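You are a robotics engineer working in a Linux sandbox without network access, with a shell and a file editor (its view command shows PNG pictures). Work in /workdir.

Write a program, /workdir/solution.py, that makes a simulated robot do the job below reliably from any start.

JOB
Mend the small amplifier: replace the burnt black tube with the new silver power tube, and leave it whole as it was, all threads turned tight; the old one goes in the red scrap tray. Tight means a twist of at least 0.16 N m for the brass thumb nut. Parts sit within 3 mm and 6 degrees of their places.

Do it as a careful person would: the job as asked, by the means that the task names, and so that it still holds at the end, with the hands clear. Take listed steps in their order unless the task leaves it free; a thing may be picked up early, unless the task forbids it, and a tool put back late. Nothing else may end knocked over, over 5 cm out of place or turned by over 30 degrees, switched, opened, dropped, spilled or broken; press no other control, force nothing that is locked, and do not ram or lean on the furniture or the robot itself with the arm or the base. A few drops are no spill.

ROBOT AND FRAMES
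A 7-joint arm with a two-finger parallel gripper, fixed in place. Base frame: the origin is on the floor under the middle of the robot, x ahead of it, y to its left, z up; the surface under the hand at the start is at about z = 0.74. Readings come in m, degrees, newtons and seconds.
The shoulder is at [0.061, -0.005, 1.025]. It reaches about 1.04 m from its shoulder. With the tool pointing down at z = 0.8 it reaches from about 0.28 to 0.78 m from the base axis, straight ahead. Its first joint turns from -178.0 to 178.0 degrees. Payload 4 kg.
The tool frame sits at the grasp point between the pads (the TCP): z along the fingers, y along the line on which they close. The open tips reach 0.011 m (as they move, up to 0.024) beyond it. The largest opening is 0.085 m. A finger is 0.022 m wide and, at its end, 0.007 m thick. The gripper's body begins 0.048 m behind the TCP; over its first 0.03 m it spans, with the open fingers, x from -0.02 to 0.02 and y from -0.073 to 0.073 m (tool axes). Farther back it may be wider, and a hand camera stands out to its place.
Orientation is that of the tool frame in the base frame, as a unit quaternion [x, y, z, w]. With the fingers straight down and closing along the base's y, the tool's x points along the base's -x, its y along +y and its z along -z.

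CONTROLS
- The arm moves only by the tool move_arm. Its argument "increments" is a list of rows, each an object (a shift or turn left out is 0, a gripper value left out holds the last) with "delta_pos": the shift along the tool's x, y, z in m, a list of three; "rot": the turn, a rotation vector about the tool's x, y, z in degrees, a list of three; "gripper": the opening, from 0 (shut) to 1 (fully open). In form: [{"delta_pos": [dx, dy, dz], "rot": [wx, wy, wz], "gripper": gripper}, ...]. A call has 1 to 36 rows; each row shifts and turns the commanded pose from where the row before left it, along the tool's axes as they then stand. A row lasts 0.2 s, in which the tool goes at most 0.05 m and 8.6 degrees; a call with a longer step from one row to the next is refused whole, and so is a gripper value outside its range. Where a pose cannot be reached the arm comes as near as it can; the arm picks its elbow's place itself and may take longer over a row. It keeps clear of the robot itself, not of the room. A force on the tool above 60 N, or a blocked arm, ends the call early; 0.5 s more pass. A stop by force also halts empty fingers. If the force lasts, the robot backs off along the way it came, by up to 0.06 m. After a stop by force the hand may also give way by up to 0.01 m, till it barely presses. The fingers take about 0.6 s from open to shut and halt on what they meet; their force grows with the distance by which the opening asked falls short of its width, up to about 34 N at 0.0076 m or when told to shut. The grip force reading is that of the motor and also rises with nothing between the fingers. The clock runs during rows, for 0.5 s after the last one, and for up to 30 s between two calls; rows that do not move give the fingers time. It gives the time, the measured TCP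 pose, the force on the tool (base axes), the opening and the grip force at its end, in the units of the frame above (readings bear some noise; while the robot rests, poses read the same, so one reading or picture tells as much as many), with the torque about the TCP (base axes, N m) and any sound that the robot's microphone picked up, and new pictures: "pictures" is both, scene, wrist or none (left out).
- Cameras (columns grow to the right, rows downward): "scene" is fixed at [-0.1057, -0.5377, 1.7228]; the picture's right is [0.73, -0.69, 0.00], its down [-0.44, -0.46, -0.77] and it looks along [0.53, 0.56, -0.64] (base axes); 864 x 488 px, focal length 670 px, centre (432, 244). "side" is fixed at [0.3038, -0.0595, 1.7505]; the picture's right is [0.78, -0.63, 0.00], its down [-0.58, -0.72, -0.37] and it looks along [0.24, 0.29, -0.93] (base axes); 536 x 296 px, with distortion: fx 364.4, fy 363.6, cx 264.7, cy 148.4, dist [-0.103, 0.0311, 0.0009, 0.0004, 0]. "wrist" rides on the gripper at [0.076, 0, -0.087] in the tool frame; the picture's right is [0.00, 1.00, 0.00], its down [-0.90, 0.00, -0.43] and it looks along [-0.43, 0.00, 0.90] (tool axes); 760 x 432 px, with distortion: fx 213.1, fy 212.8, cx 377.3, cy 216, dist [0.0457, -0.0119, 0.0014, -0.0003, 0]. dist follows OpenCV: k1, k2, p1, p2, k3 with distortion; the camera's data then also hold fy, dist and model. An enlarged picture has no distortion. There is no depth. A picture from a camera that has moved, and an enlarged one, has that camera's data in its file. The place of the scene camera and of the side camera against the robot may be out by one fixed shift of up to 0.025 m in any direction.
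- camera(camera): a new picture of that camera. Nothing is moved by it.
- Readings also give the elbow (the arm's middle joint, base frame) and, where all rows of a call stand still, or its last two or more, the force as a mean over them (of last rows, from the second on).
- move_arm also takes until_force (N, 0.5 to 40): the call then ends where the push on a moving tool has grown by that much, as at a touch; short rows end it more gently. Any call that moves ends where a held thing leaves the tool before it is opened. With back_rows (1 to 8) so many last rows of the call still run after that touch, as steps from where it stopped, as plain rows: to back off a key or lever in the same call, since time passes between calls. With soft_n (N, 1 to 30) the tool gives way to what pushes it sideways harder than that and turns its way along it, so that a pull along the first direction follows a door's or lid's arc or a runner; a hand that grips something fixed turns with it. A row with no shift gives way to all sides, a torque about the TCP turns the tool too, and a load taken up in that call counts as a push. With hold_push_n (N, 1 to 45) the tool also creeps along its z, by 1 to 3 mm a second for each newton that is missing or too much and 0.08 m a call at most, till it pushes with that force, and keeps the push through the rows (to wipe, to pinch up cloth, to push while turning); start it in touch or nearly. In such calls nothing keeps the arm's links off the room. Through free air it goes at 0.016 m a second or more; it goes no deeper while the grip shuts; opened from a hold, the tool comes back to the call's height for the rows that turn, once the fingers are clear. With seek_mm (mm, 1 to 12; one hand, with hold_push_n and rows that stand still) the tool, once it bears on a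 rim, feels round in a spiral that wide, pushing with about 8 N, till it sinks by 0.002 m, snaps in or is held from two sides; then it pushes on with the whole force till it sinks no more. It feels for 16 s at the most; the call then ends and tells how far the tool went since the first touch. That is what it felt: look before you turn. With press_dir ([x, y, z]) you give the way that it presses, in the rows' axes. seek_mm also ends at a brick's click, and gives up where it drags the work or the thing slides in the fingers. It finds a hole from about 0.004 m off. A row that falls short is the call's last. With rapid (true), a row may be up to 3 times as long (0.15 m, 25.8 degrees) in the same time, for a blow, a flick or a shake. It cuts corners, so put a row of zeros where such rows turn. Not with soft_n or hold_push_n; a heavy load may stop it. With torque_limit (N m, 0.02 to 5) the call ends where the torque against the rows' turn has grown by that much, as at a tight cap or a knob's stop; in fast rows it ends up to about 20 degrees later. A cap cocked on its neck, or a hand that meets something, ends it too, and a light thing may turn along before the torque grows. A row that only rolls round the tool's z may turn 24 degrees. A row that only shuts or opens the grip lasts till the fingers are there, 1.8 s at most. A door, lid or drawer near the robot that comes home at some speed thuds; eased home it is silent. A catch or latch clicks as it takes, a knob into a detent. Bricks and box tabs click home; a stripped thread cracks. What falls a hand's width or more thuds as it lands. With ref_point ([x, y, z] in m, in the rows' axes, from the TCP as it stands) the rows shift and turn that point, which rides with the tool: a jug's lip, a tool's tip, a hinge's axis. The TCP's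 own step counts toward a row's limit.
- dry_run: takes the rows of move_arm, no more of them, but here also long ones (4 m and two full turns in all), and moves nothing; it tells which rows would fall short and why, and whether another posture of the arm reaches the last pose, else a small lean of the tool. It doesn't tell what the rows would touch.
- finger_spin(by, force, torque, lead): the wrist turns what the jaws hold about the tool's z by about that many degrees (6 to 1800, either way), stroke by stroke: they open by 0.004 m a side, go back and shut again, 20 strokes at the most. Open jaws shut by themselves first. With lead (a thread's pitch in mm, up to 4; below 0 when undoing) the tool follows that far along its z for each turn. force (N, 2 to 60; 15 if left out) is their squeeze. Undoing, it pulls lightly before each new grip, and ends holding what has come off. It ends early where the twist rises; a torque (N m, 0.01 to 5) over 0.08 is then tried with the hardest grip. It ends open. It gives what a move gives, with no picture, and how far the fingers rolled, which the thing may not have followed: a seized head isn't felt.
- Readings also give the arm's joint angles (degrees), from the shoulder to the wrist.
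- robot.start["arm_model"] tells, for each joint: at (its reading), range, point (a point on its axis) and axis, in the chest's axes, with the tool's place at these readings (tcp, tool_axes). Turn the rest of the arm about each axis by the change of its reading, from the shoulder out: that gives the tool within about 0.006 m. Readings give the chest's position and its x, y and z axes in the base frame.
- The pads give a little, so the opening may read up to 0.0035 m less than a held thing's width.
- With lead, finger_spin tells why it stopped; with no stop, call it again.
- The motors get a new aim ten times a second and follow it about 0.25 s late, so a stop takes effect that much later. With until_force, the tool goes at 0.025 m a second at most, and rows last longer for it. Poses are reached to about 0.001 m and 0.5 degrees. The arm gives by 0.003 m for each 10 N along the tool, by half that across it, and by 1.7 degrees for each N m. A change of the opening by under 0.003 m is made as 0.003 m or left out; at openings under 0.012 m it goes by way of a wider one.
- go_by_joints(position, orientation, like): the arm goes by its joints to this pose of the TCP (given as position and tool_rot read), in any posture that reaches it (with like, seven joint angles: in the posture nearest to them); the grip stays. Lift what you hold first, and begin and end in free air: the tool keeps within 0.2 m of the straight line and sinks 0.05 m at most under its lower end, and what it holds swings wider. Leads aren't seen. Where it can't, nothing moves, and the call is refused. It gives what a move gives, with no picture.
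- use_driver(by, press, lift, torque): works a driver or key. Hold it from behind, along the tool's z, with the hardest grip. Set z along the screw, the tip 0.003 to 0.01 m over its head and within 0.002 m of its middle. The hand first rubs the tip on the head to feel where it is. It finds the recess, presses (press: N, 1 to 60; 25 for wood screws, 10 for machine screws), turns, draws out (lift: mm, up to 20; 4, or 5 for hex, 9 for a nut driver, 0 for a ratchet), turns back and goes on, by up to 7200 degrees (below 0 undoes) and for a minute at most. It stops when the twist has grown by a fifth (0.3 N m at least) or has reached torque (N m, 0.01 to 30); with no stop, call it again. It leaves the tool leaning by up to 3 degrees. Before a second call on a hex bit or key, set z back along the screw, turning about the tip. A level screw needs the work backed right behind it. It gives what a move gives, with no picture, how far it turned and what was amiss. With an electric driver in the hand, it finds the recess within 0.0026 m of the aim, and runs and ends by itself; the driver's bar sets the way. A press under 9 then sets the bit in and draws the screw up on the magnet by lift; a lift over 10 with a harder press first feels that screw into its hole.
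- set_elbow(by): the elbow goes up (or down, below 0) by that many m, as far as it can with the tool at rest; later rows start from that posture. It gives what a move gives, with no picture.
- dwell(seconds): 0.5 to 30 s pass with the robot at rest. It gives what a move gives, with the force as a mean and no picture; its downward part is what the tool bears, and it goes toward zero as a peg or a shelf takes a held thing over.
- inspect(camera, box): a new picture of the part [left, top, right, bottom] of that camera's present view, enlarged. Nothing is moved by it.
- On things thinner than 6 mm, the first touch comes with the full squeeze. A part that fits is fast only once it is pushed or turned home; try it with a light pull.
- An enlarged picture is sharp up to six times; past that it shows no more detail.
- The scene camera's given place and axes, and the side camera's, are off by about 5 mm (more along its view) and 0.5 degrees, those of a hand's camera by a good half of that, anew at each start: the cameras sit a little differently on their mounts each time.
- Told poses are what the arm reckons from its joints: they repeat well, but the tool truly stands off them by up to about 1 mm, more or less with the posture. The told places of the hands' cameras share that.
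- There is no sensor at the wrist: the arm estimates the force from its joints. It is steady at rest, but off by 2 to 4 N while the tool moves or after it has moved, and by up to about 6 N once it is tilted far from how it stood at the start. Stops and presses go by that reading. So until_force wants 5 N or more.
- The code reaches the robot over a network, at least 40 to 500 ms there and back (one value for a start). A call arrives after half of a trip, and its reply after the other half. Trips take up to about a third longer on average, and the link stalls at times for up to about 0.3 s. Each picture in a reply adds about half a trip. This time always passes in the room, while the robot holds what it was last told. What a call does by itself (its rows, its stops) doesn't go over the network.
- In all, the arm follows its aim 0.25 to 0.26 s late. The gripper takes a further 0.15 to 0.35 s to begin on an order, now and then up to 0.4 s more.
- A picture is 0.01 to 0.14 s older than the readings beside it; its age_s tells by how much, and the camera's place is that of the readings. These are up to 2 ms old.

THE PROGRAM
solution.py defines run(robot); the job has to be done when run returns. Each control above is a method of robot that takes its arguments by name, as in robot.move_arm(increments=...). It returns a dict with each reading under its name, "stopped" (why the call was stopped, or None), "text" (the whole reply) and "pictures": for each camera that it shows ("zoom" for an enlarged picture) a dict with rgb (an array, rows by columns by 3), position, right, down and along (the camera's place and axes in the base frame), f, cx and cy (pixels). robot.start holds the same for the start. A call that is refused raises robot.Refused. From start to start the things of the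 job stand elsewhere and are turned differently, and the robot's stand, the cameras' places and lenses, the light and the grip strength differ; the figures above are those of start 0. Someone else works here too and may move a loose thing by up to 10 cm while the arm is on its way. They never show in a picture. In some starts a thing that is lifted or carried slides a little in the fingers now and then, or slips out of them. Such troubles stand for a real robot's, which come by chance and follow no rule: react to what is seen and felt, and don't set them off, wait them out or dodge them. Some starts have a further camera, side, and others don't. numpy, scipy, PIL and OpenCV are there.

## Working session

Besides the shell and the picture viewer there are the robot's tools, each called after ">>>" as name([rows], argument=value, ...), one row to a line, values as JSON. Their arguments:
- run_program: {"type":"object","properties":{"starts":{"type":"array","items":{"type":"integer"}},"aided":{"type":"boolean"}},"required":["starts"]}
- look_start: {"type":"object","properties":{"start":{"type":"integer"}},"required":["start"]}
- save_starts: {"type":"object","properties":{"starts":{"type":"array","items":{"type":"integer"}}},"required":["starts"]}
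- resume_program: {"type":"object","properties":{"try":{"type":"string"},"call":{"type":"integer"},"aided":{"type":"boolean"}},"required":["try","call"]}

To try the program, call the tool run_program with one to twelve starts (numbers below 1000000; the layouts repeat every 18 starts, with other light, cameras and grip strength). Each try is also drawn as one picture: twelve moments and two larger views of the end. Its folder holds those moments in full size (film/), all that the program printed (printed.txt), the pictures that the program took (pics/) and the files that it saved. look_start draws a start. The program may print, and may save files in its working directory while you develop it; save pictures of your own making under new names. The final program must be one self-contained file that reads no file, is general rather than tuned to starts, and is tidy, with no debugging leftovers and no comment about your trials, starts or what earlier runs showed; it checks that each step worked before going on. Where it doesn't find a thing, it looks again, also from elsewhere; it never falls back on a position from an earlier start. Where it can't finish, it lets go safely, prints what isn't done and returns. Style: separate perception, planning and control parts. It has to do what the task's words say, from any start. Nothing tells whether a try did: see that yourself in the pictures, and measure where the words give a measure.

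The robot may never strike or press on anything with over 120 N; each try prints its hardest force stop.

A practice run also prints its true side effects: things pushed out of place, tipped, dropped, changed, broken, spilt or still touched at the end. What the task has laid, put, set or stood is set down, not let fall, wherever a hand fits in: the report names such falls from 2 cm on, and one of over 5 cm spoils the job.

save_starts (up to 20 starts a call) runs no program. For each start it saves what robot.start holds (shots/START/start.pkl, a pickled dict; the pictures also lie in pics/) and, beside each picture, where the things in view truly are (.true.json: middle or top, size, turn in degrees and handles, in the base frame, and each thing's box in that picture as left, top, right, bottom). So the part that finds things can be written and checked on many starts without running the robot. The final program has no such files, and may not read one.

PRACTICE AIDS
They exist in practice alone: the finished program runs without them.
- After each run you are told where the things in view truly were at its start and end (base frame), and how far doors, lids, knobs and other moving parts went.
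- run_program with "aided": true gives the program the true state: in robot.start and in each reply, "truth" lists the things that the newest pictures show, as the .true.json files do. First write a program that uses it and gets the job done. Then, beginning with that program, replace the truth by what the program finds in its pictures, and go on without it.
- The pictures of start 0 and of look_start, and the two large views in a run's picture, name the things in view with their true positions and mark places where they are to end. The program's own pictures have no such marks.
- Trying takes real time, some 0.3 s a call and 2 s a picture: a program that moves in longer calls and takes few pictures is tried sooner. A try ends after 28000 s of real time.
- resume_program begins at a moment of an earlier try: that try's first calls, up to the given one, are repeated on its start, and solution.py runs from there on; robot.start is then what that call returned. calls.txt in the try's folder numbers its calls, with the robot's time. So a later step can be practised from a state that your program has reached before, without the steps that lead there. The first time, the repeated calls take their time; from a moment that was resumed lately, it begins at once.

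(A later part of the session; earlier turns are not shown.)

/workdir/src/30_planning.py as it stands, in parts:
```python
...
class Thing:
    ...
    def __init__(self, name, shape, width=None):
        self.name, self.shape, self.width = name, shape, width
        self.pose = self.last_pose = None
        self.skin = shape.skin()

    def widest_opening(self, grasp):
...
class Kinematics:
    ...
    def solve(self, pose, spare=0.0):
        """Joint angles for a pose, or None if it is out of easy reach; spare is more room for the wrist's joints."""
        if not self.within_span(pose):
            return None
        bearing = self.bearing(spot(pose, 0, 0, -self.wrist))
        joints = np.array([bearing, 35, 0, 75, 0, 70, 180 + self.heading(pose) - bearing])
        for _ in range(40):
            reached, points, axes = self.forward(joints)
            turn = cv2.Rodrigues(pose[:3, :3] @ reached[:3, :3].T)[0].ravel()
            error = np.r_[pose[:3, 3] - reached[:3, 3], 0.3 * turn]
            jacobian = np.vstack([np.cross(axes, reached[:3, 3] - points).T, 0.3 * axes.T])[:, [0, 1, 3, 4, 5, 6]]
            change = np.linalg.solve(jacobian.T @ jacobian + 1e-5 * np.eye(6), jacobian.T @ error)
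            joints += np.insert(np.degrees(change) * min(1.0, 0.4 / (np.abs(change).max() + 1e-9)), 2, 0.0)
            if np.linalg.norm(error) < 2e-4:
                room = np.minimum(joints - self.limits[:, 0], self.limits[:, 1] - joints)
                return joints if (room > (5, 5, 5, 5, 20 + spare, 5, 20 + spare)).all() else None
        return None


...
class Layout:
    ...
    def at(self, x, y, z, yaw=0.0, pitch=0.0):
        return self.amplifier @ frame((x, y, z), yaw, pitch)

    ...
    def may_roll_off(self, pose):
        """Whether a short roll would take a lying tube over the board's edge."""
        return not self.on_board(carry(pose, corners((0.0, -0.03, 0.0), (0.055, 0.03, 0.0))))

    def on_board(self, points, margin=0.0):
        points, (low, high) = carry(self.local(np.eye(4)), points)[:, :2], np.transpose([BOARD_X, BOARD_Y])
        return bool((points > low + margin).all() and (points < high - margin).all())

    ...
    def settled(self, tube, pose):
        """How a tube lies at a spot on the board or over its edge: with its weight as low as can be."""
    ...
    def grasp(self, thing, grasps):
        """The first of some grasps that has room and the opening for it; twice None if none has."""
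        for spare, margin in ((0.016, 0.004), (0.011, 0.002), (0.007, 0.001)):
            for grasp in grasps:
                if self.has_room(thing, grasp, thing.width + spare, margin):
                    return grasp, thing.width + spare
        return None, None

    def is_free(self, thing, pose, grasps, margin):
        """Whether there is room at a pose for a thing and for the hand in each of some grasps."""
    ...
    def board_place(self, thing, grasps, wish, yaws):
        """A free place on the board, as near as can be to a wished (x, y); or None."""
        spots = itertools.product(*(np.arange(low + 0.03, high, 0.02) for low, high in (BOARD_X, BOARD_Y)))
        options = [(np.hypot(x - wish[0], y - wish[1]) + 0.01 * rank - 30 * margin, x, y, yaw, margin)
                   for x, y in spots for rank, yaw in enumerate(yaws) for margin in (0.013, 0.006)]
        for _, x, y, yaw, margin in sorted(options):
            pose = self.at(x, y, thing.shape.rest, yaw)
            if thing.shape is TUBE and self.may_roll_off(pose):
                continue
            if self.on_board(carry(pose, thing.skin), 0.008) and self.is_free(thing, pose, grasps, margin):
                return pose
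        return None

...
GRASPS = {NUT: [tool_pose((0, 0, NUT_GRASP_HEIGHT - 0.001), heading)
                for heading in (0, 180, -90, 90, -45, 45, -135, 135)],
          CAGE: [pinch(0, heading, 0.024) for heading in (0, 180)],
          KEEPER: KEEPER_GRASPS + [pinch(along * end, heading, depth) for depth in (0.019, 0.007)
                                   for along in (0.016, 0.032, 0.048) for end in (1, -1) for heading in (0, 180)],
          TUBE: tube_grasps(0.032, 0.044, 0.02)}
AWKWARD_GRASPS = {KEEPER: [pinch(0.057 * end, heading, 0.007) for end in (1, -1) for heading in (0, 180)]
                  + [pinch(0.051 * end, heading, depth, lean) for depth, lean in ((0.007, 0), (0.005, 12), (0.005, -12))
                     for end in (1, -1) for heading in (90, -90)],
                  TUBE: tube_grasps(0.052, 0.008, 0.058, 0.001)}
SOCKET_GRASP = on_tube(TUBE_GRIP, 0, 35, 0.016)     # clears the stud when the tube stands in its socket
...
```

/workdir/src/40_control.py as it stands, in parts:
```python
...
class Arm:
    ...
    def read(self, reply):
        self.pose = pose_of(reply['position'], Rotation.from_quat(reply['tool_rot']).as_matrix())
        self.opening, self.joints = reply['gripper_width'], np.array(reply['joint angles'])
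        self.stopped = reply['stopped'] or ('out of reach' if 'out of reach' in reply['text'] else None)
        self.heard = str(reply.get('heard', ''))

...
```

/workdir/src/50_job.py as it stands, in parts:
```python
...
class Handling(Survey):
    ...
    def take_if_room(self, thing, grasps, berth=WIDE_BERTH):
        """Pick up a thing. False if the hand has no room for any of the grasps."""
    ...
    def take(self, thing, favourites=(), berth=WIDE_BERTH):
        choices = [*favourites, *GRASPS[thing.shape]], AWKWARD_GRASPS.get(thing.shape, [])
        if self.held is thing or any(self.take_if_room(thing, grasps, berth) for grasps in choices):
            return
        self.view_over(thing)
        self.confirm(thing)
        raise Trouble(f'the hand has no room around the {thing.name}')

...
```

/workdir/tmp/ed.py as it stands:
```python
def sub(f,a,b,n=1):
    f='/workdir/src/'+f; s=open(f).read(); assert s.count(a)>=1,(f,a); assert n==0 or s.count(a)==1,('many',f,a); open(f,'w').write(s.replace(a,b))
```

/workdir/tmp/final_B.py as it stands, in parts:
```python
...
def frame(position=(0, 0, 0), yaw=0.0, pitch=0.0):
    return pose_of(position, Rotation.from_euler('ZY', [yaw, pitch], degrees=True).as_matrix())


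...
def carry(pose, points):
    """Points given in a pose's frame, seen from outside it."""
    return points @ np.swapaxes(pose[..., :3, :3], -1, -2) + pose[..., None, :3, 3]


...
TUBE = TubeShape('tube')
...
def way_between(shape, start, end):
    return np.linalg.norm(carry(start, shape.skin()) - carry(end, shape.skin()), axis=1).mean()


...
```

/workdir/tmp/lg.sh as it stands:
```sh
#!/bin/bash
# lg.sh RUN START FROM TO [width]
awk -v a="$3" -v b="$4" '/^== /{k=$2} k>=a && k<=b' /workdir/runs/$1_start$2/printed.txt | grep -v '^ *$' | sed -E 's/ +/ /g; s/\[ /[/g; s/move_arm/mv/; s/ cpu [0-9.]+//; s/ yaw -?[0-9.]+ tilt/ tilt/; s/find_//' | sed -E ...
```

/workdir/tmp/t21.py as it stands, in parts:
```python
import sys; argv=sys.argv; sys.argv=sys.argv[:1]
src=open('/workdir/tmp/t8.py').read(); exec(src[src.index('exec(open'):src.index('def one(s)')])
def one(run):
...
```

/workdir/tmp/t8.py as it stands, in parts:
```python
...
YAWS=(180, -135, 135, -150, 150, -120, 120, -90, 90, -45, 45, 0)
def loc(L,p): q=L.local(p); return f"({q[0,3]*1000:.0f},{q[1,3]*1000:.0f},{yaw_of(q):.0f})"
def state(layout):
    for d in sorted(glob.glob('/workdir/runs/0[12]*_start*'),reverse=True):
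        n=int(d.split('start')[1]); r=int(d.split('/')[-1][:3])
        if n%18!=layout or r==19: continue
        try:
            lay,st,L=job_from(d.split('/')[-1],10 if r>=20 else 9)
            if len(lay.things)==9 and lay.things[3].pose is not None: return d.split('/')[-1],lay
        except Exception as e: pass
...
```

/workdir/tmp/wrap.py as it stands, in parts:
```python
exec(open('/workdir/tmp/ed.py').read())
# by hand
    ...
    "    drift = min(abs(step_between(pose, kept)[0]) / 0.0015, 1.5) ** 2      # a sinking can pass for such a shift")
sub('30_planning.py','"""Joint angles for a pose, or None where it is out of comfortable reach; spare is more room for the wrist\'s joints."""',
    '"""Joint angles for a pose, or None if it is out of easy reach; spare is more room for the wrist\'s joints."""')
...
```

```bash
cd /workdir && cat tmp/t8.py; cat tmp/r80.py; cat tmp/ed.py; cat build.py
```

```text
import sys; argv=sys.argv; sys.argv=sys.argv[:1]
exec(open('/workdir/tmp/map.py').read())
import re,os
from multiprocessing import Pool
YAWS=(180, -135, 135, -150, 150, -120, 120, -90, 90, -45, 45, 0)
def loc(L,p): q=L.local(p); return f"({q[0,3]*1000:.0f},{q[1,3]*1000:.0f},{yaw_of(q):.0f})"
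def state(layout):
    for d in sorted(glob.glob('/workdir/runs/0[12]*_start*'),reverse=True):
        n=int(d.split('start')[1]); r=int(d.split('/')[-1][:3])
        if n%18!=layout or r==19: continue
        try:
            lay,st,L=job_from(d.split('/')[-1],10 if r>=20 else 9)
            if len(lay.things)==9 and lay.things[3].pose is not None: return d.split('/')[-1],lay
        except Exception as e: pass
def plan(lay,new):
    out=loc(lay,new.pose)
    for k in range(4):
        if lay.grasp(new,[SOCKET_GRASP])[0] is not None: return out+' OK'
        g,o=lay.grasp(new,GRASPS[TUBE])
        if g is None: g,o=lay.grasp(new,AWKWARD_GRASPS[TUBE]); out+=' AWK'
        if g is None: return out+' NOGRASP'
        for i,ng in enumerate((SOCKET_GRASP,GRASPS[TUBE][0],g)):
            p=lay.board_place(new,[ng,g],(-.09,-.12),YAWS)
            if p is not None: break
        else: return out+' NOPLACE'
        new.pose=p; out+=f' >{i}'+loc(lay,p)
    return out+' LOOP'
def one(s):
    r=state(s)
    if r is None: return f'{s} none'
    name,lay=r; new=lay.things[6]; rng=np.random.default_rng(s); outs=[]
    p0=new.pose
    for k in range(int(argv[1])):
        t0=time.time()
        if k:
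            while True:
                p=lay.at(rng.uniform(-.17,.1),rng.uniform(-.27,.05),.016,rng.uniform(-180,180))
                if lay.on_board(carry(p,new.skin)) and lay.is_free(new,p,[],.008): break
            new.pose=p
        outs.append(plan(lay,new)+f' {time.time()-t0:.0f}s')
    return f'{s} {name} '+' | '.join(outs)
if __name__=='__main__':
    for o in Pool(os.cpu_count()).imap(one,range(18)): print(o,flush=True)
exec(open('/workdir/tmp/dv.py').read())
start=pickle.load(open('/workdir/shots/80/start.pkl','rb'))
K=Kinematics(start); L=Layout(K); L.amplifier=frame((0.583,-0.125,BOARD_LEVEL),0)
print('shoulder',K.shoulder,'limits',K.limits.T)
tube=Thing('t',TUBE,0.0295); tray=Thing('tray',TRAY); stand=Thing('s',STAND); cage=Thing('c',CAGE,0.048); keeper=Thing('k',KEEPER,0.0335); other=Thing('o',TUBE,0.0295)
L.things=[tube,tray,stand,cage,keeper,other]
tray.pose=frame((0.643,-0.335,0.777),90); cage.pose=frame((0.453,0.044,0.839),-90); keeper.pose=frame((0.555,-0.02,0.805),-100); other.pose=L.at(0,0.026,SOCKET_TOP,-90,-90)
ims=[]
pic=Picture(data('/workdir/runs/033_start80/pics/025_zoom.png'))
stand.pose,s=find_around(pic,STAND,[L.at(x,y,0) for x in (-0.13,0.07) for y in (-0.22,-0.01,0.2)],0.11); print('stand',L.local(stand.pose)[:3,3],s)
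yaws=(180,-135,135,-150,150,-120,120,-90,90,-45,45,0)
for g in (SOCKET_GRASP,GRASPS[TUBE][0]):
    p=L.board_place(tube,[g,GRASPS[TUBE][0]],(-0.09,-0.12),yaws); print('place',L.local(p)[:3,3],yaw_of(p),K.solve(p@g))
def why(p):
    tube.pose=p; tool=p@SOCKET_GRASP
    return dict(at=L.local(p)[:3,3]*1000,yaw=round(yaw_of(p),1),el=round(np.degrees(np.arcsin(p[2,0])),1),span=K.within_span(raised(tool,0.03)),joints=K.solve(tool),lift=L.lift(tool,hand_skin(0.036),0.001,GROUND+L.blocks(without=tube),L.underside(tube,p)),grasp=L.grasp(tube,[SOCKET_GRASP])[1])
p=L.board_place(tube,[SOCKET_GRASP,GRASPS[TUBE][0]],(-0.09,-0.12),yaws); print(why(p))
for n in (263,281,299,317):
    pic=Picture(data(f'/workdir/runs/033_start80/pics/{n}_zoom.png'))
    q,s=find_near(pic,TUBE,p,0.012); q,s=find_near(pic,TUBE,L.settled(tube,q)); print(n,round(s,2),why(q)); ims.append(draw(pic,[(TUBE,q)],str(n)))
sheet(ims,2,600)
def sub(f,a,b,n=1):
    f='/workdir/src/'+f; s=open(f).read(); assert s.count(a)>=1,(f,a); assert n==0 or s.count(a)==1,('many',f,a); open(f,'w').write(s.replace(a,b))
import sys,glob,pickle,zlib,base64
src=''.join(open(f).read() for f in sorted(glob.glob('/workdir/src/[0-7]*.py')))
if len(sys.argv)>1:
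    dev=open('/workdir/src/90_dev.py').read(); cfg=''
    for a in sys.argv[2:]:
        k,v=a.split('=',1)
        if k=='resume':
            run,i=v.split(':'); st=[s for s in pickle.load(open(glob.glob(f'/workdir/runs/{run}/**/log.pkl',recursive=True)[0],'rb'))['states'] if s['index']==int(i)][0]
            cfg+=f"DEV['state']={base64.b64encode(zlib.compress(pickle.dumps(st)))!r}\n"; print('resume call',st['calls'])
        elif k=='extra': dev+=open(v).read()
        else: cfg+=f"DEV['{k}']={v}\n"
    src+=dev.replace('#CONFIG',cfg)
compile(src,'solution.py','exec'); open('/workdir/solution.py','w').write(src); print(len(src.split('\n')),'lines')
```

```bash
cd /workdir && sed -n 280,385p src/50_job.py; cat tmp/map.py; cat tmp/dv.py; nproc
```

```text
        self.arm.correct(raised(target, height - 0.006))
        self.arm.correct(raised(target, height - 0.008), 0.4)
        if self.arm.feel(0.008 - height, 9, 0.005):
            raise Trouble(f'the fingers met something over the {thing.name}')
        self.arm.correct(target, 0.4)
        error = step_between(target, self.arm.pose) * (1, 0, 1, 0, 1, 0)
        self.arm.shut()
        if not self.fingers_are_on(thing):
            self.arm.release(thing.width + 0.012)
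            self.lose(thing, thing.pose)
            raise Trouble(f'the fingers did not close on the {thing.name}')
        self.grip = np.linalg.inv(grasp @ motion(error))
        if not thing.shape.period:
            self.grip = self.grip @ frame(yaw=stance_of(grasp)[0])

    def draw_up(self, thing, way, force):
        """Lift what the fingers have shut on; leave it where it was if it holds back with more than force."""
        level = self.arm.pose[2, 3]
        if self.arm.feel(way, force, 0.004):
            self.arm.feel(level - self.arm.pose[2, 3], force, 0.004)
            self.arm.release(thing.width + 0.011)
            raise Trouble(f'the {thing.name} did not come up')

    def take_if_room(self, thing, grasps, berth=WIDE_BERTH):
        """Pick up a thing. False if the hand has no room for any of the grasps."""
        grasp = self.reach_for(thing, grasps, berth)
        if grasp is None:
            return False
        self.close_on(thing, grasp)
        self.draw_up(thing, max(0.01, self.layout.lift(thing.pose, thing.skin, 0.004, CHASSIS)), 18)
        self.hold(thing)
        self.check_grip()
        return True

    def take(self, thing, favourites=(), berth=WIDE_BERTH):
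        choices = [*favourites, *GRASPS[thing.shape]], AWKWARD_GRASPS.get(thing.shape, [])
        if self.held is thing or any(self.take_if_room(thing, grasps, berth) for grasps in choices):
            return
        self.view_over(thing)
        self.confirm(thing)
        raise Trouble(f'the hand has no room around the {thing.name}')

    def take_by(self, thing, grasps, lay):
        """Take a thing in one of some grasps; as long as there is no room for them, lay it elsewhere first."""
        for _ in range(ATTEMPTS):
            if self.held is not thing and self.take_if_room(thing, grasps):
                return
            self.take(thing)
            lay()
        raise Trouble(f'the {thing.name} cannot be taken so that it goes in')

    def set_down(self, pose, spare=0.014, height=0.02, berth=WIDE_BERTH):
        """Lower the held thing to a pose, or until it or the finger tips bear there, let go and draw back."""
        self.travel(raised(self.tool_for(pose), height), berth=berth)
        self.check_grip()
        self.arm.correct(raised(self.tool_for(pose), height - 0.003))
        if not self.arm.feel(0.012 - height, 8, 0.005):
            self.arm.feel(-0.013, 5.5)
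        if not self.fingers_are_on(self.held) or (self.arm.pose @ self.grip)[2, 3] > pose[2, 3] + 0.015:
            raise Trouble(f'the {self.held.name} did not come to rest in its place')
        self.let_go(pose, spare)
        self.arm.move([raised(self.arm.aim, HOVER)], pace=0.02)

    def lay(self, pose, **options):
        """Set the held thing down and see where it has come to lie."""
        thing = self.held
        self.set_down(pose, **options)
        self.confirm(thing)
        if thing.pose is None:
            raise Trouble(f'the {thing.name} does not lie where it was set down')

    def park(self, wish, yaws=(0, 90, -90, 180), next_grasps=()):
        """Set the held thing on the board near a wished (x, y), with room for the first next grasp that allows it."""
        grasp = np.linalg.inv(self.grip)
        for next_grasp in (*next_grasps, grasp):
            pose = self.layout.board_place(self.held, [next_grasp, grasp], wish, yaws)
            if pose is not None:
                return self.lay(pose)
        raise Trouble(f'there is no room on the board for the {self.held.name}')

    def engage(self, pose, entry, marks):
        """Bring the held part's holes (marks) over the studs and a little way onto them.

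        pose is where the part will sit, entry how far above that it first meets a stud.
        """
        for along, across in PROBES:
            self.check_grip()
            sideways = self.arm.pose[:3, 1]
            offset = 0.0011 * (across * sideways + along * np.cross(sideways, UP))
            target = raised(shifted(pose, offset), entry + 0.0015)
            self.arm.home_in(self.tool_for(target), carry(self.grip, marks))
            stopped = self.arm.feel(-0.0055, 6, 0.001)
            sunk = (carry(target, marks) - carry(self.check_grip(), marks))[:, 2].min()
            if sunk > (0.0042 if stopped else 0.0032):
                return
            self.arm.move([raised(self.arm.aim, 0.009)], pace=0.004)
        raise Trouble(f'the {self.held.name} did not go into its place')

    def is_fast(self):
        """Whether the thing in the fingers withstands a light pull. If it does not, it has been lifted."""
        gripping = self.arm.aim
        fast = self.arm.feel(0.008, 7, 0.001)
        if fast:
            self.arm.move([gripping])
        return fast

# map.py run:step ... -> top maps
exec(open('/workdir/tmp/dv.py').read())
def job_from(run,index):
    L=runlog(run); st=[s for s in L['states'] if s['index']==index][0]
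    lay=Layout(Kinematics(st['start'])); lay.amplifier=st['amp']
    shapes=[NUT,NUT,TUBE,TUBE,CAGE,KEEPER,TUBE,TRAY,STAND]; widths=[.0235,.0235,.0295,.0295,.048,.0335,.0295,None,None]
    for (n,p),s,w in zip(st['things'],shapes,widths):
        t=Thing(n,s,w); t.pose=p; lay.things.append(t)
    return lay,st,L
def topmap(lay,label='',extra=()):
    im=np.full((420,720,3),255,np.uint8)
    def px(p): return np.rint(np.c_[360-p[:,1]*1000, 190-p[:,0]*1000]).astype(np.int32)
    cv2.polylines(im,[px(np.array(oblong(BOARD_X,BOARD_Y)))],True,(255,0,0))
    for m,a,h,r,top in lay.blocks():
        if top>0.11 and m[0]>0.2: continue
        if r: cv2.circle(im,tuple(px(m[None])[0].tolist()),int(r*1000),(0,0,0))
        else: cv2.polylines(im,[px(m+(np.array(oblong((-1,1),(-1,1)))*h)@a.T)],True,(0,0,0))
    for t in lay.things:
        if t.pose is not None and t.shape is TUBE:
            cv2.circle(im,tuple(px(lay.local(t.pose)[None,:3,3])[0].tolist()),4,(0,0,255),-1)
    for pts,col in extra:
        for p in px(pts): cv2.circle(im,tuple(p.tolist()),1,col,-1)
    b=np.linalg.inv(lay.amplifier)[:2,3]; cv2.putText(im,label+f' robot {np.rint(b*1000)}',(5,15),0,0.5,(0,0,0))
    return im
if __name__=='__main__' and len(sys.argv)>1:
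    ims=[]
    for a in sys.argv[1:]:
        run,i=a.split(':'); lay,st,L=job_from(run,int(i)); ims.append(topmap(lay,a))
    sheet(ims,3,520)
import json,glob,sys,time,pickle
import numpy as np, cv2
np.set_printoptions(precision=2,suppress=True,linewidth=220)
for f in sorted(glob.glob('/workdir/src/[0-7]*.py')): exec(compile(open(f).read(),f,'exec'))
def data(path):
    c=json.load(open(path[:-4]+'.json')); c['rgb']=cv2.imread(path)[:,:,::-1].copy(); return c
def draw(pic,items,label='',crop=None,mask=True):
    im=pic.image.astype(np.uint8)[:,:,::-1].copy()
    im=(255*(im/255.)**0.7).astype(np.uint8)
    if mask:
        cs,_=cv2.findContours(pic.clear,cv2.RETR_LIST,cv2.CHAIN_APPROX_NONE); cv2.drawContours(im,cs,-1,(255,0,0),1)
    K=2; im=cv2.resize(im,None,fx=K,fy=K,interpolation=cv2.INTER_CUBIC); allp=[]
    for k,(sh,pose) in enumerate(items):
        px,_=pic.trace(pic.outline(sh,pose),pose); allp.append(px)
        for p in px: cv2.circle(im,tuple(int(v) for v in np.rint((p+.5)*K-.5)),2,[(0,255,0),(255,0,255),(0,255,255)][k%3],-1)
    if crop:
        p=np.vstack(allp)*K; c=(p.min(0)+p.max(0))/2; r=np.ptp(p,axis=0).max()*.5*crop+10
        M=np.array([[240/r,0,240-c[0]*240/r],[0,240/r,240-c[1]*240/r]]); im=cv2.warpAffine(im,M,(480,480),flags=cv2.INTER_AREA)
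    for i,l in enumerate(label.split('\n')): cv2.putText(im,l,(4,16+18*i),0,0.55,(0,0,0),3); cv2.putText(im,l,(4,16+18*i),0,0.55,(0,255,255),1)
    return im
def sheet(ims,cols,w,out='/workdir/tmp/a.png'):
    ims=[cv2.resize(i,(w,int(i.shape[0]*w/i.shape[1])),interpolation=cv2.INTER_AREA) for i in ims]
    H=max(i.shape[0] for i in ims); ims=[np.pad(i,((0,H-i.shape[0]),(0,0),(0,0))) for i in ims]
    while len(ims)%cols: ims.append(np.zeros_like(ims[0]))
    cv2.imwrite(out,np.vstack([np.hstack(ims[j:j+cols]) for j in range(0,len(ims),cols)]))
SH={s.name:s for s in (NUT,CAGE,KEEPER,TRAY,STAND,TUBE,STUD,LID)}
def runlog(run):
    d=f'/workdir/runs/{run}'; L=pickle.load(open(glob.glob(d+'/**/log.pkl',recursive=True)[0],'rb'))
    pics=sorted(f for f in glob.glob(d+'/pics/*.png') if not f.split('/')[-1].startswith('000'))
    ns=[int(l.split()[0]) for l in open(d+'/calls.txt') if l.split() and l.split()[0].isdigit() and l.split()[-1] in('inspect','camera')]
    L['pic']=dict(zip(ns[-len(pics):],pics)); return L
CAMERA=np.array([[0.0,-0.902,-0.432,0.076],[1.0,0,0,0],[0,-0.432,0.902,-0.087],[0,0,0,1.0]]); CAMERA[:3,:3]=Rotation.from_matrix(CAMERA[:3,:3]).as_matrix()
def evpic(L,e):
    d=data(L['pic'][e['n']])
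    if np.linalg.norm(e['mount'][:3,3])<0.03: return HandPicture(d,Picture(d).pose@np.linalg.inv(CAMERA),CAMERA@e['mount'],e['opening'])
    return HandPicture(d,e['tool'],e['mount'],e['opening'])
def evdraw(L,e,crop=1.6,extra=()):
    return draw(evpic(L,e),[(SH[e['shape']],e['pose'])]+list(extra),f"{e['n']} {e['shape']} {e['score']:.2f}",crop)
2
```

```bash
cd /workdir && cat src/40_control.py; cat src/90_dev.py; cat runs/033_start77/printed.txt runs/033_start79/printed.txt runs/033_start80/printed.txt
```

```text
# ======================================================================================
# Control
# ======================================================================================

class Arm:
    """Moves the hand through poses. aim is where the hand was last sent, pose where it is."""

    def __init__(self, robot):
        self.robot, self.is_shut = robot, False
        self.read(robot.start)
        self.aim = self.pose

    def read(self, reply):
        self.pose = pose_of(reply['position'], Rotation.from_quat(reply['tool_rot']).as_matrix())
        self.opening, self.joints = reply['gripper_width'], np.array(reply['joint angles'])
        self.stopped = reply['stopped'] or ('out of reach' if 'out of reach' in reply['text'] else None)
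        self.heard = str(reply.get('heard', ''))

    def follow(self, poses, pace=0.035, turn=8.0, **options):
        """Go through poses, or set the opening where a number stands among them. False if stopped early."""
        rows, aims = [], [self.aim]
        for target in poses:
            if np.isscalar(target):
                rows.append({'gripper': float(np.clip(target / FULL_OPENING, 0, 1))})
                aims.append(aims[-1])
                self.is_shut = False
                continue
            start, step = aims[-1], step_between(aims[-1], target)
            count = max(1, int(np.ceil(max(np.linalg.norm(step[:3]) / pace, np.linalg.norm(step[3:]) / turn) - 1e-6)))
            for index in range(1, count + 1):
                aims.append(start @ motion(step * index / count))
                row = step_between(*aims[-2:])
                rows.append({'delta_pos': row[:3].tolist(), 'rot': row[3:].tolist()})
        for chunk in np.array_split(np.arange(len(rows)), (len(rows) + 35) // 36):
            self.read(self.robot.move_arm(increments=[rows[index] for index in chunk], **options))
            if self.stopped:
                self.aim = self.pose
                if 'left the tool' in self.stopped:
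                    raise Trouble('the load slipped out of the fingers')
                return False
        self.aim = aims[-1]
        return True

    def move(self, poses, **options):
        """Like follow, in free air: a stop is trouble."""
        if not self.follow(poses, **options):
            raise Trouble(f'the arm was stopped: {self.stopped}')

    def rest(self):
        self.read(self.robot.dwell(seconds=1.0))
        self.aim = self.pose

    def shut(self):
        self.follow([0.0])
        self.is_shut = True

    def release(self, opening):
        """Open the fingers; the robot then holds the hand where it stands."""
        self.follow([opening])
        self.aim = self.pose

    def correct(self, target, gain=1.0):
        """Go to a target, taking out a share of the error that friction has left."""
        self.aim = self.aim @ motion(gain * step_between(self.aim, self.pose))
        self.move([target], pace=0.01)

    def home_in(self, target, points, tolerance=0.0005):
        """Sink the last millimetres to a target until points (tool frame) are sideways on their marks."""
        for index, height in enumerate(2 * (0.0045, 0.003, 0.0015, 0.0)):
            self.correct(raised(target, height), 0.4 if index else 0.8)
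            miss = np.linalg.norm((carry(self.pose, points) - carry(target, points))[:, :2], axis=1).max()
            if height < 0.002 and miss < tolerance:
                break

    def feel(self, distance, force, pace=0.002):
        """Go straight up by distance (down, if below 0) until the push grows by force. True if it did."""
        start = self.aim
        if self.follow([raised(start, distance)], pace=pace, until_force=force):
            return False
        self.aim = raised(start, self.pose[2, 3] - start[2, 3])
        return True

    def go_by_joints(self, pose, joints):
        quaternion = Rotation.from_matrix(pose[:3, :3]).as_quat().tolist()
        self.read(self.robot.go_by_joints(position=pose[:3, 3].tolist(), orientation=quaternion, like=joints.tolist()))
        self.aim = self.pose

    def raise_elbow(self):
        if abs(self.joints[2]) > 35:
            self.read(self.robot.set_elbow(by=0.3))
            self.aim = self.pose

    def seek(self, force):
        """Feel round for a hole below the held thing, which bears on its rim, and push it in."""
        down = (-self.pose[2, :3]).tolist()
        self.read(self.robot.move_arm(increments=[{}] * 3, hold_push_n=force, seek_mm=5, press_dir=down))
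        self.aim = self.pose

    def spin_tight(self, torque):
        """Turn the nut between the fingers until it resists with torque. True if it did."""
        self.read(self.robot.finger_spin(by=720, force=30, torque=torque, lead=PITCH * 1000))
        self.aim = self.pose
        return 'torque asked' in str(self.stopped)


class Camera:
    """Takes pictures with the hand camera. mount is its pose in the tool frame."""

    def __init__(self, robot, arm):
        self.robot, self.arm = robot, arm
        self.lens = Picture(robot.start['pictures']['wrist'])
        self.mount = self.told_mount = np.linalg.inv(arm.pose) @ self.lens.pose

    def picture(self, data):
        return HandPicture(data, self.arm.pose, self.mount, self.arm.opening)

    def wide(self):
        return self.picture(self.robot.camera(camera='wrist')['pictures']['wrist'])

    def close(self, points, border=0.012):
        """An enlarged picture of some points with a border around them."""
        around = (points[:, None] + border * np.vstack([np.eye(3)[:2], -np.eye(3)[:2]])).reshape(-1, 3)
        pixels = np.clip(self.lens.project(around, self.arm.pose @ self.mount), 0, self.lens.size)
        half = self.lens.size / 2 * np.clip((np.ptp(pixels, axis=0) / self.lens.size).max(), 1 / 6, 1)
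        middle = np.clip((pixels.min(axis=0) + pixels.max(axis=0)) / 2, half, self.lens.size - half)
        box = np.rint(np.r_[middle - half, middle + half]).astype(int).tolist()
        return self.picture(self.robot.inspect(camera='wrist', box=box)['pictures']['zoom'])

    def of(self, shape, pose, border=0.012):
        return self.close(carry(pose, shape.outline(UP)[:, :3]), border)



# ---------------- development only ----------------
import pickle, time, base64, zlib, traceback
np.set_printoptions(precision=1, suppress=True, linewidth=250)
DEV = dict(stop_after=99, state=None, truth=True)
#CONFIG
LOG = dict(events=[], calls=0, pics=0, job=None, truth=[], clock=0)
SHAPES = {s.name: s for s in (NUT, CAGE, KEEPER, TRAY, STAND, TUBE, STUD, LID)}

def _loc(p):
    L = LOG['job'].layout
    q = L.local(p) if L.amplifier is not None else p
    return q
def _fmt(p):
    q = _loc(p); return f"{q[:3, 3] * 1000} yaw {yaw_of(q):.1f} el {np.degrees(np.arcsin(np.clip(q[2, 0], -1, 1))):.1f}"

def _watch(truth):
    j = LOG['job']; seen = LOG.setdefault('seen', {}); tool = j.arm.pose
    for t in truth:
        if 'centre' not in t: continue
        c = np.array(t['centre']); inhand = spot(np.linalg.inv(tool), *c)
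        if j.held and TN[j.held.shape.name] in t['name'] and np.linalg.norm(inhand) < 0.07 and ('cage' in t['name']) == (j.held.shape is CAGE) and ('keeper' in t['name']) == (j.held.shape is KEEPER):
            last = LOG.get('inhand')
            if last and last[0] is j.held and 0.0025 < np.linalg.norm(inhand - last[1]) < 0.03 and LOG['calls'] - last[2] < 12:
                print('    !!SLIDE', t['name'], (inhand - last[1]) * 1000, 'now', inhand * 1000, 'tilt', t.get('tilt'), 'yaw', t['yaw']); LOG.setdefault('notes', []).append(f"slide {j.held.name}@{LOG['calls']}")
            LOG['inhand'] = (j.held, inhand, LOG['calls']); seen.pop(t['name'], None)
        else:
            old = seen.setdefault(t['name'], [])
            if old and 'nut' not in t['name'] and not ('silver' in t['name'] and abs(c[2] - 0.84) < 0.002) and len(old) >= (2 if 'silver' in t['name'] and LOG['step'] > 7 else 1) and min(np.linalg.norm(c - o) for o in old) > 0.015:
                print('    !!MOVED', t['name'], _loc(frame(c))[:3, 3] * 1000, 'was', [_loc(frame(o))[:3, 3] * 1000 for o in old]); LOG.setdefault('notes', []).append(f"moved {t['name'][-10:]}@{LOG['calls']}")
            old[:] = [o for o in old if np.linalg.norm(c - o) > 0.015] + [c]
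    if not j.held: LOG['inhand'] = None

class Spy:
    def __init__(s, r): s.r = r; s.start = r.start; s.Refused = r.Refused
    def __getattr__(s, name):
        def call(**kw):
            LOG['calls'] += 1
            rep = getattr(s.r, name)(**kw)
            LOG['clock'] = rep.get('clock', LOG['clock'])
            if 'truth' in rep and name in ('inspect', 'camera'): LOG['truth'] = rep['truth']; _watch(rep['truth'])
            if name in ('inspect', 'camera'):
                for d in rep['pictures'].values(): d['n'] = LOG['calls']
            else:
                p = pose_of(rep['position'], Rotation.from_quat(rep['tool_rot']).as_matrix()); q = _loc(p); h, l = stance_of(q)
                o = {k: v for k, v in kw.items() if k in ('until_force', 'torque', 'by')}
                print(f"  [{LOG['calls']}] {name[:9]} {len(kw.get('increments', []))} {o or ''} t={rep['clock']:.0f} p={q[:3, 3] * 1000} h={h:.1f} l={l:.1f} w={rep['gripper_width'] * 1000:.1f} F={np.array(rep['force'])} Tz={rep['wrist_torque'][2]} j={np.array(rep['joint angles']).astype(int)}",
                      ('STOP ' + str(rep['stopped'])[:110]) if rep['stopped'] else '', ('HEARD ' + str(rep['heard'])) if rep.get('heard') else '')
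                for l in rep['text'].split('\n'):
                    if name != 'set_elbow' and ('short' in l or 'reach' in l or 'left' in l or 'slip' in l): print('      TEXT', l[:300])
                if rep.get('heard'): LOG.setdefault('notes', []).append(f"{str(rep['heard'])[:20]}@{LOG['calls']}")
                if name == 'finger_spin': print('      ', rep['text'].split('\n')[0][:300], [l[:200] for l in rep['text'].split('\n') if 'roll' in l])
            return rep
        return call

_pinit = HandPicture.__init__
def _init(self, data, tool, mount, opening):
    _pinit(self, data, tool, mount, opening); self.n = data.get('n', 0); self.mount = mount; self.opening = opening
HandPicture.__init__ = _init
TN = {'nut': 'nut', 'cage': 'cage', 'keeper bar': 'keeper', 'tube': 'tube', 'scrap tray': 'scrap tray', 'cage with its nuts': 'cage'}
def _truth(shape, pose):
    c = spot(pose, *np.mean(shape.bounds, axis=0)) if shape.bounds else spot(pose, 0, 0, 0.096 - NUT_TOP)
    T = [t for t in LOG['truth'] if shape.name in TN and TN[shape.name] in t['name'] and 'centre' in t and not (shape.name == 'tube' and 'cage' in t['name'])]
    if not T: return ''
    t = min(T, key=lambda t: np.linalg.norm(t['centre'] - c))
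    return f" TRUE d={_loc(frame(c))[:3, 3] * 1000 - _loc(frame(t['centre']))[:3, 3] * 1000} yaw {t['yaw']} tilt {t.get('tilt')}"
def _wrap(name):
    f = globals()[name]
    def g(picture, shape, *a, **k):
        t0 = time.process_time(); pose, score = f(picture, shape, *a, **k)
        extra = f" moved {step_between(a[0], pose) * [1e3, 1e3, 1e3, 1, 1, 1]}" if name != 'find_around' else ''
        print(f"    <{picture.n}> {name} {shape.name} s={score:.2f} " + ('' if pose is None else _fmt(pose) + extra + _truth(shape, pose)) + f" cpu {time.process_time() - t0:.1f}")
        LOG['events'].append(dict(f=name, n=picture.n, shape=shape.name, args=[x for x in a if not callable(x)], pose=pose, score=score, mount=picture.mount, opening=picture.opening,
                                  truth=LOG['truth'], amp=LOG['job'].layout.amplifier, tool=LOG['job'].arm.pose, step=LOG.get('step')))
        return pose, score
    globals()[name] = g
for _n in ('find_near', 'find_around', 'find_in_fingers', 'find_perched'): _wrap(_n)
_cal = calibrate
def calibrate(s, m0, a):
    m, A, miss = _cal(s, m0, a); print('    calib', len(s), step_between(m0, m) * [1e3, 1e3, 1e3, 10, 10, 10], A[:3, 3] * 1000, round(yaw_of(A), 2), 'miss', round(miss * 1000, 2)); return m, A, miss
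_gb = dome_brightness
def dome_brightness(p, t):
    b = _gb(p, t); print('    brightness', b); return b

_cs = covered_share
def covered_share(p, t):
    b = _cs(p, t); print(f'    <{p.n}> covered', round(b, 2)); return b

def _state(j):
    T = j.layout.things
    return dict(mount=j.camera.mount, amp=j.layout.amplifier, things=[(t.name, t.pose) for t in T], last=[t.last_pose for t in T], mounted=[T.index(t) for t in j.mounted], aim=j.arm.aim,
                plain={k: v for k, v in vars(j).items() if k in ('burnt_side', 'grip')}, held=T.index(j.held) if j.held else None)
def _restore(j, s):
    T = j.layout.things; j.camera.mount, j.layout.amplifier = s['mount'], s['amp']; vars(j).update(s['plain']); j.arm.aim = s['aim']
    for t, (n, p) in zip(T, s['things']): t.name, t.pose = n, p
    for t, p in zip(T, s['last']): t.last_pose = p
    if s['index'] > 10: j.tubes[j.burnt_side] = j.new_tube
    j.mounted = {T[i] for i in s['mounted']}; j.held = None if s['held'] is None else T[s['held']]

def run(robot):
    spy = Spy(robot); first = 0; st = DEV['state'] and pickle.loads(zlib.decompress(base64.b64decode(DEV['state'])))
    if st:
        spy.start = dict(st['start']); spy.start.update(robot.dwell(seconds=0.5)); spy.start['pictures'] = {'wrist': robot.camera(camera='wrist')['pictures']['wrist']}
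        LOG['calls'] = st['calls'] + 2; first = st['index']
    job = LOG['job'] = Job(spy); states = []; summary = []
    if st: _restore(job, st)
    keep = {k: spy.start[k] for k in ('arm_model', 'chest position', 'chest axes')}
    try:
        for index, (title, step) in list(enumerate(job.steps()))[first:]:
            if index > DEV['stop_after']: break
            print(f"== {index} {title} (after call {LOG['calls']})"); LOG['step'] = index
            states.append(dict(_state(job), index=index, calls=LOG['calls'], start=keep))
            def counted(step=step):
                try: step()
                except Trouble as t: summary.append(f"{index}:{str(t)[:70]}"); raise
            if not job.attempt(title, counted): summary.append('GAVE UP'); break
        else: summary.append('FINISHED')
        states.append(dict(_state(job), index=index, calls=LOG['calls'], start=keep))
    except Exception:
        traceback.print_exc(file=__import__('sys').stdout); summary.append('CRASH')
    finally:
        pickle.dump(dict(events=LOG['events'], states=states), open('log.pkl', 'wb'))
    print('\n' * 40 + ' ' * 3000); print('SUMMARY', summary, LOG.get('notes', ''), 't', LOG['clock'], 'calls', LOG['calls'], 'burnt', job.burnt_side)
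fit the silver tube: the fingers met something over the silver tube
fit the silver tube: the fingers met something over the silver tube
The amplifier is mended.
fit the silver tube: the silver tube cannot be taken so that it goes in
The amplifier is mended.
fit the silver tube: the silver tube cannot be taken so that it goes in
fit the silver tube: the silver tube cannot be taken so that it goes in
fit the silver tube: the silver tube cannot be taken so that it goes in
fit the silver tube: the silver tube cannot be taken so that it goes in
fit the silver tube: the silver tube cannot be taken so that it goes in
fit the silver tube: the silver tube cannot be taken so that it goes in
Not done: fit the silver tube; put back the keeper bar; put back the cage; tighten the right nut; tighten the left nut; withdraw
```

```bash
cd /workdir && cat > tmp/e1.py <<'EOF'
exec(open('/workdir/tmp/ed.py').read())
sub('30_planning.py','''"""Joint angles for a pose, or None if it is out of easy reach; spare is more room for the wrist's joints."""''',
'''"""Joint angles for a pose, or None if it is out of easy reach; spare is more room for elbow and wrist."""''')
sub('30_planning.py','(5, 5, 5, 5, 20 + spare, 5, 20 + spare)','(5, 5, 5, 5 + spare / 3, 20 + spare, 5, 20 + spare)')
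sub('30_planning.py','''        self.pose = self.last_pose = None
''','''        self.pose = self.last_pose = None
        self.cramped = []       # poses in which it left the hand no room for the grasp that was needed
''')
sub('30_planning.py','''            if thing.shape is TUBE and self.may_roll_off(pose):
                continue
''','''            if thing.shape is TUBE and self.may_roll_off(pose):
                continue
            if any(way_between(pose, cramped) < 0.03 for cramped in thing.cramped):
                continue
''')
sub('50_job.py','''            if self.held is not thing and self.take_if_room(thing, grasps):
                return
            self.take(thing)
''','''            if self.held is not thing:
                if self.take_if_room(thing, grasps):
                    return
                thing.cramped.append(thing.pose)
            self.take(thing)
''')
EOF
python3 tmp/e1.py; grep -n "def way_between" -A6 src/*.py; python3 tmp/r80.py 2>&1 | cut -c1-260
```

```text
src/25_sight.py:61:def way_between(shape, start, end):
src/25_sight.py-62-    return np.linalg.norm(carry(start, shape.skin()) - carry(end, shape.skin()), axis=1).mean()
src/25_sight.py-63-
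src/25_sight.py-64-
src/25_sight.py-65-def calibrate(sightings, rough_mount, amplifier):
src/25_sight.py-66-    """The hand camera's pose in the tool frame, the amplifier's frame and the miss, from nuts seen in many pictures.
src/25_sight.py-67-
shoulder [ 0.06 -0.    1.02] limits [[-175. -126. -175.    2. -175. -117. -175.]
 [ 175.  126.  175.  145.  175.  117.  175.]]
stand [-0.09 -0.19  0.01] 1.2836456093173023
place [-0.01 -0.21  0.02] -135.0 [-54.29  60.54   0.    69.46 -39.49  62.9  121.87]
place [-0.09 -0.11  0.02] 180.0 [-30.53  41.7    0.   102.3   -0.    36.    30.53]
{'at': array([ -10., -210.,   16.]), 'yaw': np.float64(-135.0), 'el': np.float64(0.0), 'span': np.True_, 'joints': array([-54.29,  60.54,   0.  ,  69.46, -39.49,  62.9 , 121.87]), 'lift': 0.0, 'grasp': 0.0455}
263 0.0 {'at': array([  -8.59, -181.81,   16.29]), 'yaw': np.float64(-147.0), 'el': np.float64(-1.5), 'span': np.True_, 'joints': array([-53.43,  54.46,   0.  ,  86.84, -51.33,  49.5 , 124.63]), 'lift': 0.0, 'grasp': 0.040499999999999994}
281 0.0 {'at': array([  -8.59, -181.81,   16.29]), 'yaw': np.float64(-147.0), 'el': np.float64(-1.5), 'span': np.True_, 'joints': array([-53.43,  54.46,   0.  ,  86.84, -51.33,  49.5 , 124.63]), 'lift': 0.0, 'grasp': 0.040499999999999994}
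299 0.0 {'at': array([  -8.59, -181.81,   16.29]), 'yaw': np.float64(-147.0), 'el': np.float64(-1.5), 'span': np.True_, 'joints': array([-53.43,  54.46,   0.  ,  86.84, -51.33,  49.5 , 124.63]), 'lift': 0.0, 'grasp': 0.040499999999999994}
317 0.0 {'at': array([  -8.59, -181.81,   16.29]), 'yaw': np.float64(-147.0), 'el': np.float64(-1.5), 'span': np.True_, 'joints': array([-53.43,  54.46,   0.  ,  86.84, -51.33,  49.5 , 124.63]), 'lift': 0.0, 'grasp': 0.040499999999999994}
```

```bash
cd /workdir && sed -n 55,63p src/25_sight.py && grep -n "def skin" -B2 -A8 src/10_shapes.py && cat > tmp/e2.py <<'EOF'
exec(open('/workdir/tmp/ed.py').read())
sub('30_planning.py','way_between(pose, cramped) < 0.03','way_between(thing.shape, pose, cramped) < 0.03')
EOF
python3 tmp/e2.py
cat > tmp/t9.py <<'EOF'
import sys; argv=sys.argv; sys.argv=sys.argv[:1]
exec(open('/workdir/tmp/t8.py').read().split('def plan')[0].replace('argv=sys.argv; ',''))
def plan(lay,new,rng):
    out=loc(lay,new.pose); new.cramped=[]
    for k in range(7):
        if lay.grasp(new,[SOCKET_GRASP])[0] is not None: return out+f' OK{k}'
        new.cramped.append(new.pose)
        g,o=lay.grasp(new,GRASPS[TUBE])
        if g is None: g,o=lay.grasp(new,AWKWARD_GRASPS[TUBE]); out+=' AWK'
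        if g is None: return out+' NOGRASP'
        for i,ng in enumerate((SOCKET_GRASP,GRASPS[TUBE][0],g)):
            p=lay.board_place(new,[ng,g],(-.09,-.12),YAWS)
            if p is not None: break
        else: return out+' NOPLACE'
        out+=f' >{i}'+loc(lay,p)
        new.pose=lay.settled(new,p@frame((rng.normal()*.001,rng.normal()*.002,0),rng.normal()*1.5))
    return out+' LOOP'
def one(s):
    r=state(s)
    if r is None: return f'{s} none'
    name,lay=r; new=lay.things[6]; rng=np.random.default_rng(s); outs=[]
    for k in range(int(argv[1])):
        t0=time.time()
        if k:
            while True:
                p=lay.at(rng.uniform(-.17,.1),rng.uniform(-.27,.05),.016,rng.uniform(-180,180))
                if lay.on_board(carry(p,new.skin)) and lay.is_free(new,p,[],.008): break
            new.pose=p
        outs.append(plan(lay,new,rng)+f' {time.time()-t0:.0f}s')
    return f'{s} {name} '+' | '.join(outs)
if __name__=='__main__':
    for o in Pool(os.cpu_count()).imap(one,[int(a) for a in argv[2:]] or range(18)): print(o,flush=True)
EOF
time timeout 560 python3 tmp/t9.py 3
```

```text
    drift = min(abs(step_between(pose, kept)[0]) / 0.0015, 1.5) ** 2      # a sinking can pass for such a shift
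    if kept_score - 0.15 * sunk * drift > slid_score - 0.1 - 12 * way_between(shape, pose, slid):
        return kept, kept_score
    return slid, slid_score


def way_between(shape, start, end):
    return np.linalg.norm(carry(start, shape.skin()) - carry(end, shape.skin()), axis=1).mean()

56-        return self.edges
57-
58:    def skin(self):
59-        x, y, z = zip(*self.bounds)
60-        return prism(x, oblong(y, z), 0.007) if self.period else cylinder(x[1], z)
61-
62-
63-class TubeShape(Shape):
64-    """A tube: x runs from the foot of the base toward the dome. Its outline depends on the view."""
65-
66-    def __init__(self, name):
--
77-                         [('brown', base, around), ('brown', base, glass)], (0.014, 0.014, 0), 0.6)
78-
79:    def skin(self):
80-        profile = [(-SPIGOT, 0.004), (0.0, TUBE_RADIUS), *zip(self.along, self.radius)]
81-        return np.vstack([arc(radius, 16, (0, 0, x))[:, [2, 0, 1]] for x, radius in profile])
82-
83-    def outline(self, eye):
84-        toward = np.arctan2(eye[2], eye[1])
85-        grazing = (self.radius - self.slope * (self.along - eye[0])) / np.hypot(eye[1], eye[2])
86-        seen, edges = np.abs(grazing) < 1, []
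87-        for sign in (-1, 1):
0 023_start54 (31,-195,180) OK0 0s | (61,-259,83) OK0 0s | (-4,-147,179) AWK >0(30,-190,180) OK1 11s
1 025_start55 (-33,-238,173) >0(-90,-90,-135) OK1 1s | (-163,-29,14) >0(-90,-90,-135) OK1 1s | (-48,-227,-35) >0(-90,-90,-135) OK1 1s
2 023_start56 (-136,-203,72) AWK >0(110,-150,-135) OK1 29s | (-145,-78,82) OK0 0s | (-115,13,65) >0(110,-170,-120) OK1 37s
3 025_start57 (-10,-209,-135) OK0 0s | (-147,-194,108) >0(-10,-210,-135) OK1 11s | (-41,-219,84) OK0 0s
4 025_start58 (-127,18,-78) OK0 0s | (-148,-76,-44) >0(-90,-110,180) OK1 0s | (-122,-75,74) OK0 0s
5 025_start41 (-139,-59,3) >1(-110,-110,-135) >0(110,230,-135) OK2 322s | (58,-144,-3) AWK NOGRASP 3s | (-97,11,-157) >0(110,230,-135) OK1 125s
6 025_start42 (-7,-215,-136) OK0 0s | (-85,-20,118) >0(-10,-210,-135) OK1 8s | (-99,36,-105) OK0 0s
7 020_start43 (-87,-63,151) >0(-110,-110,-135) OK1 29s | (-160,-105,-12) >0(-110,-110,-135) OK1 29s | (-118,-49,-108) OK0 0s
8 020_start44 (-152,-174,28) >0(-10,-210,-135) OK1 10s | (-41,-193,-87) >0(-10,-250,180) OK1 13s | (-165,-212,-38) >0(-10,-210,-135) OK1 7s
9 020_start45 (-165,-15,-9) >0(-110,-90,-90) OK1 55s | (-89,-33,-79) AWK NOGRASP 3s | (-124,-25,62) >0(-110,-90,-90) OK1 55s
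10 020_start28 (15,-173,-136) OK0 0s | (88,-204,118) >0(10,-170,-135) OK1 9s | (82,-224,88) >0(10,-170,-135) OK1 7s
11 017_start11 (-129,-220,-54) >0(-110,-110,-135) OK1 33s | (-75,-81,-95) >0(-110,-110,-135) OK1 33s | (-77,-120,146) OK0 0s
12 020_start48 (129,-170,-134) OK0 0s | (-102,33,-112) >0(130,-170,-135) OK1 32s | (65,-139,-101) >0(130,-170,-135) OK1 29s
13 023_start49 (-126,-130,-15) >0(-90,-90,-135) OK1 1s | (-110,-94,80) >0(-90,-90,-135) OK1 1s | (30,-167,-153) >0(-90,-90,-135) OK1 1s
14 023_start50 (-90,-89,-119) OK0 0s | (-124,-8,59) >0(-90,-30,180) OK1 4s | (-150,-19,106) >0(-90,-50,180) OK1 2s
15 025_start51 (-43,-190,-49) >0(-90,-110,180) >0(-10,-210,-135) OK2 15s | (-165,15,-40) >0(-90,-110,180) >0(-10,-210,-135) OK2 14s | (-72,-82,-91) >0(-10,-210,-135) OK1 9s
16 022_start52 (129,-170,-135) OK0 0s | (-133,-147,97) OK0 0s | (-117,-123,41) >0(130,-170,-135) OK1 30s
17 025_start53 (-121,6,-46) >0(130,-190,180) OK1 29s | (-166,-189,37) OK0 0s | (-160,-88,39) >0(130,-190,180) OK1 30s
real	8m53.089s
user	16m50.601s
sys	0m0.550s
```

```bash
cd /workdir && python3 build.py dev stop_after=10 && cat tmp/l.sh
```

```text
1995 lines
#!/bin/bash
/workdir/tmp/lg.sh "$@" | sed -E 's/ Tz=[-0-9.]+ j=\[[^]]*\]?//; s/ t=[0-9]+//'
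```

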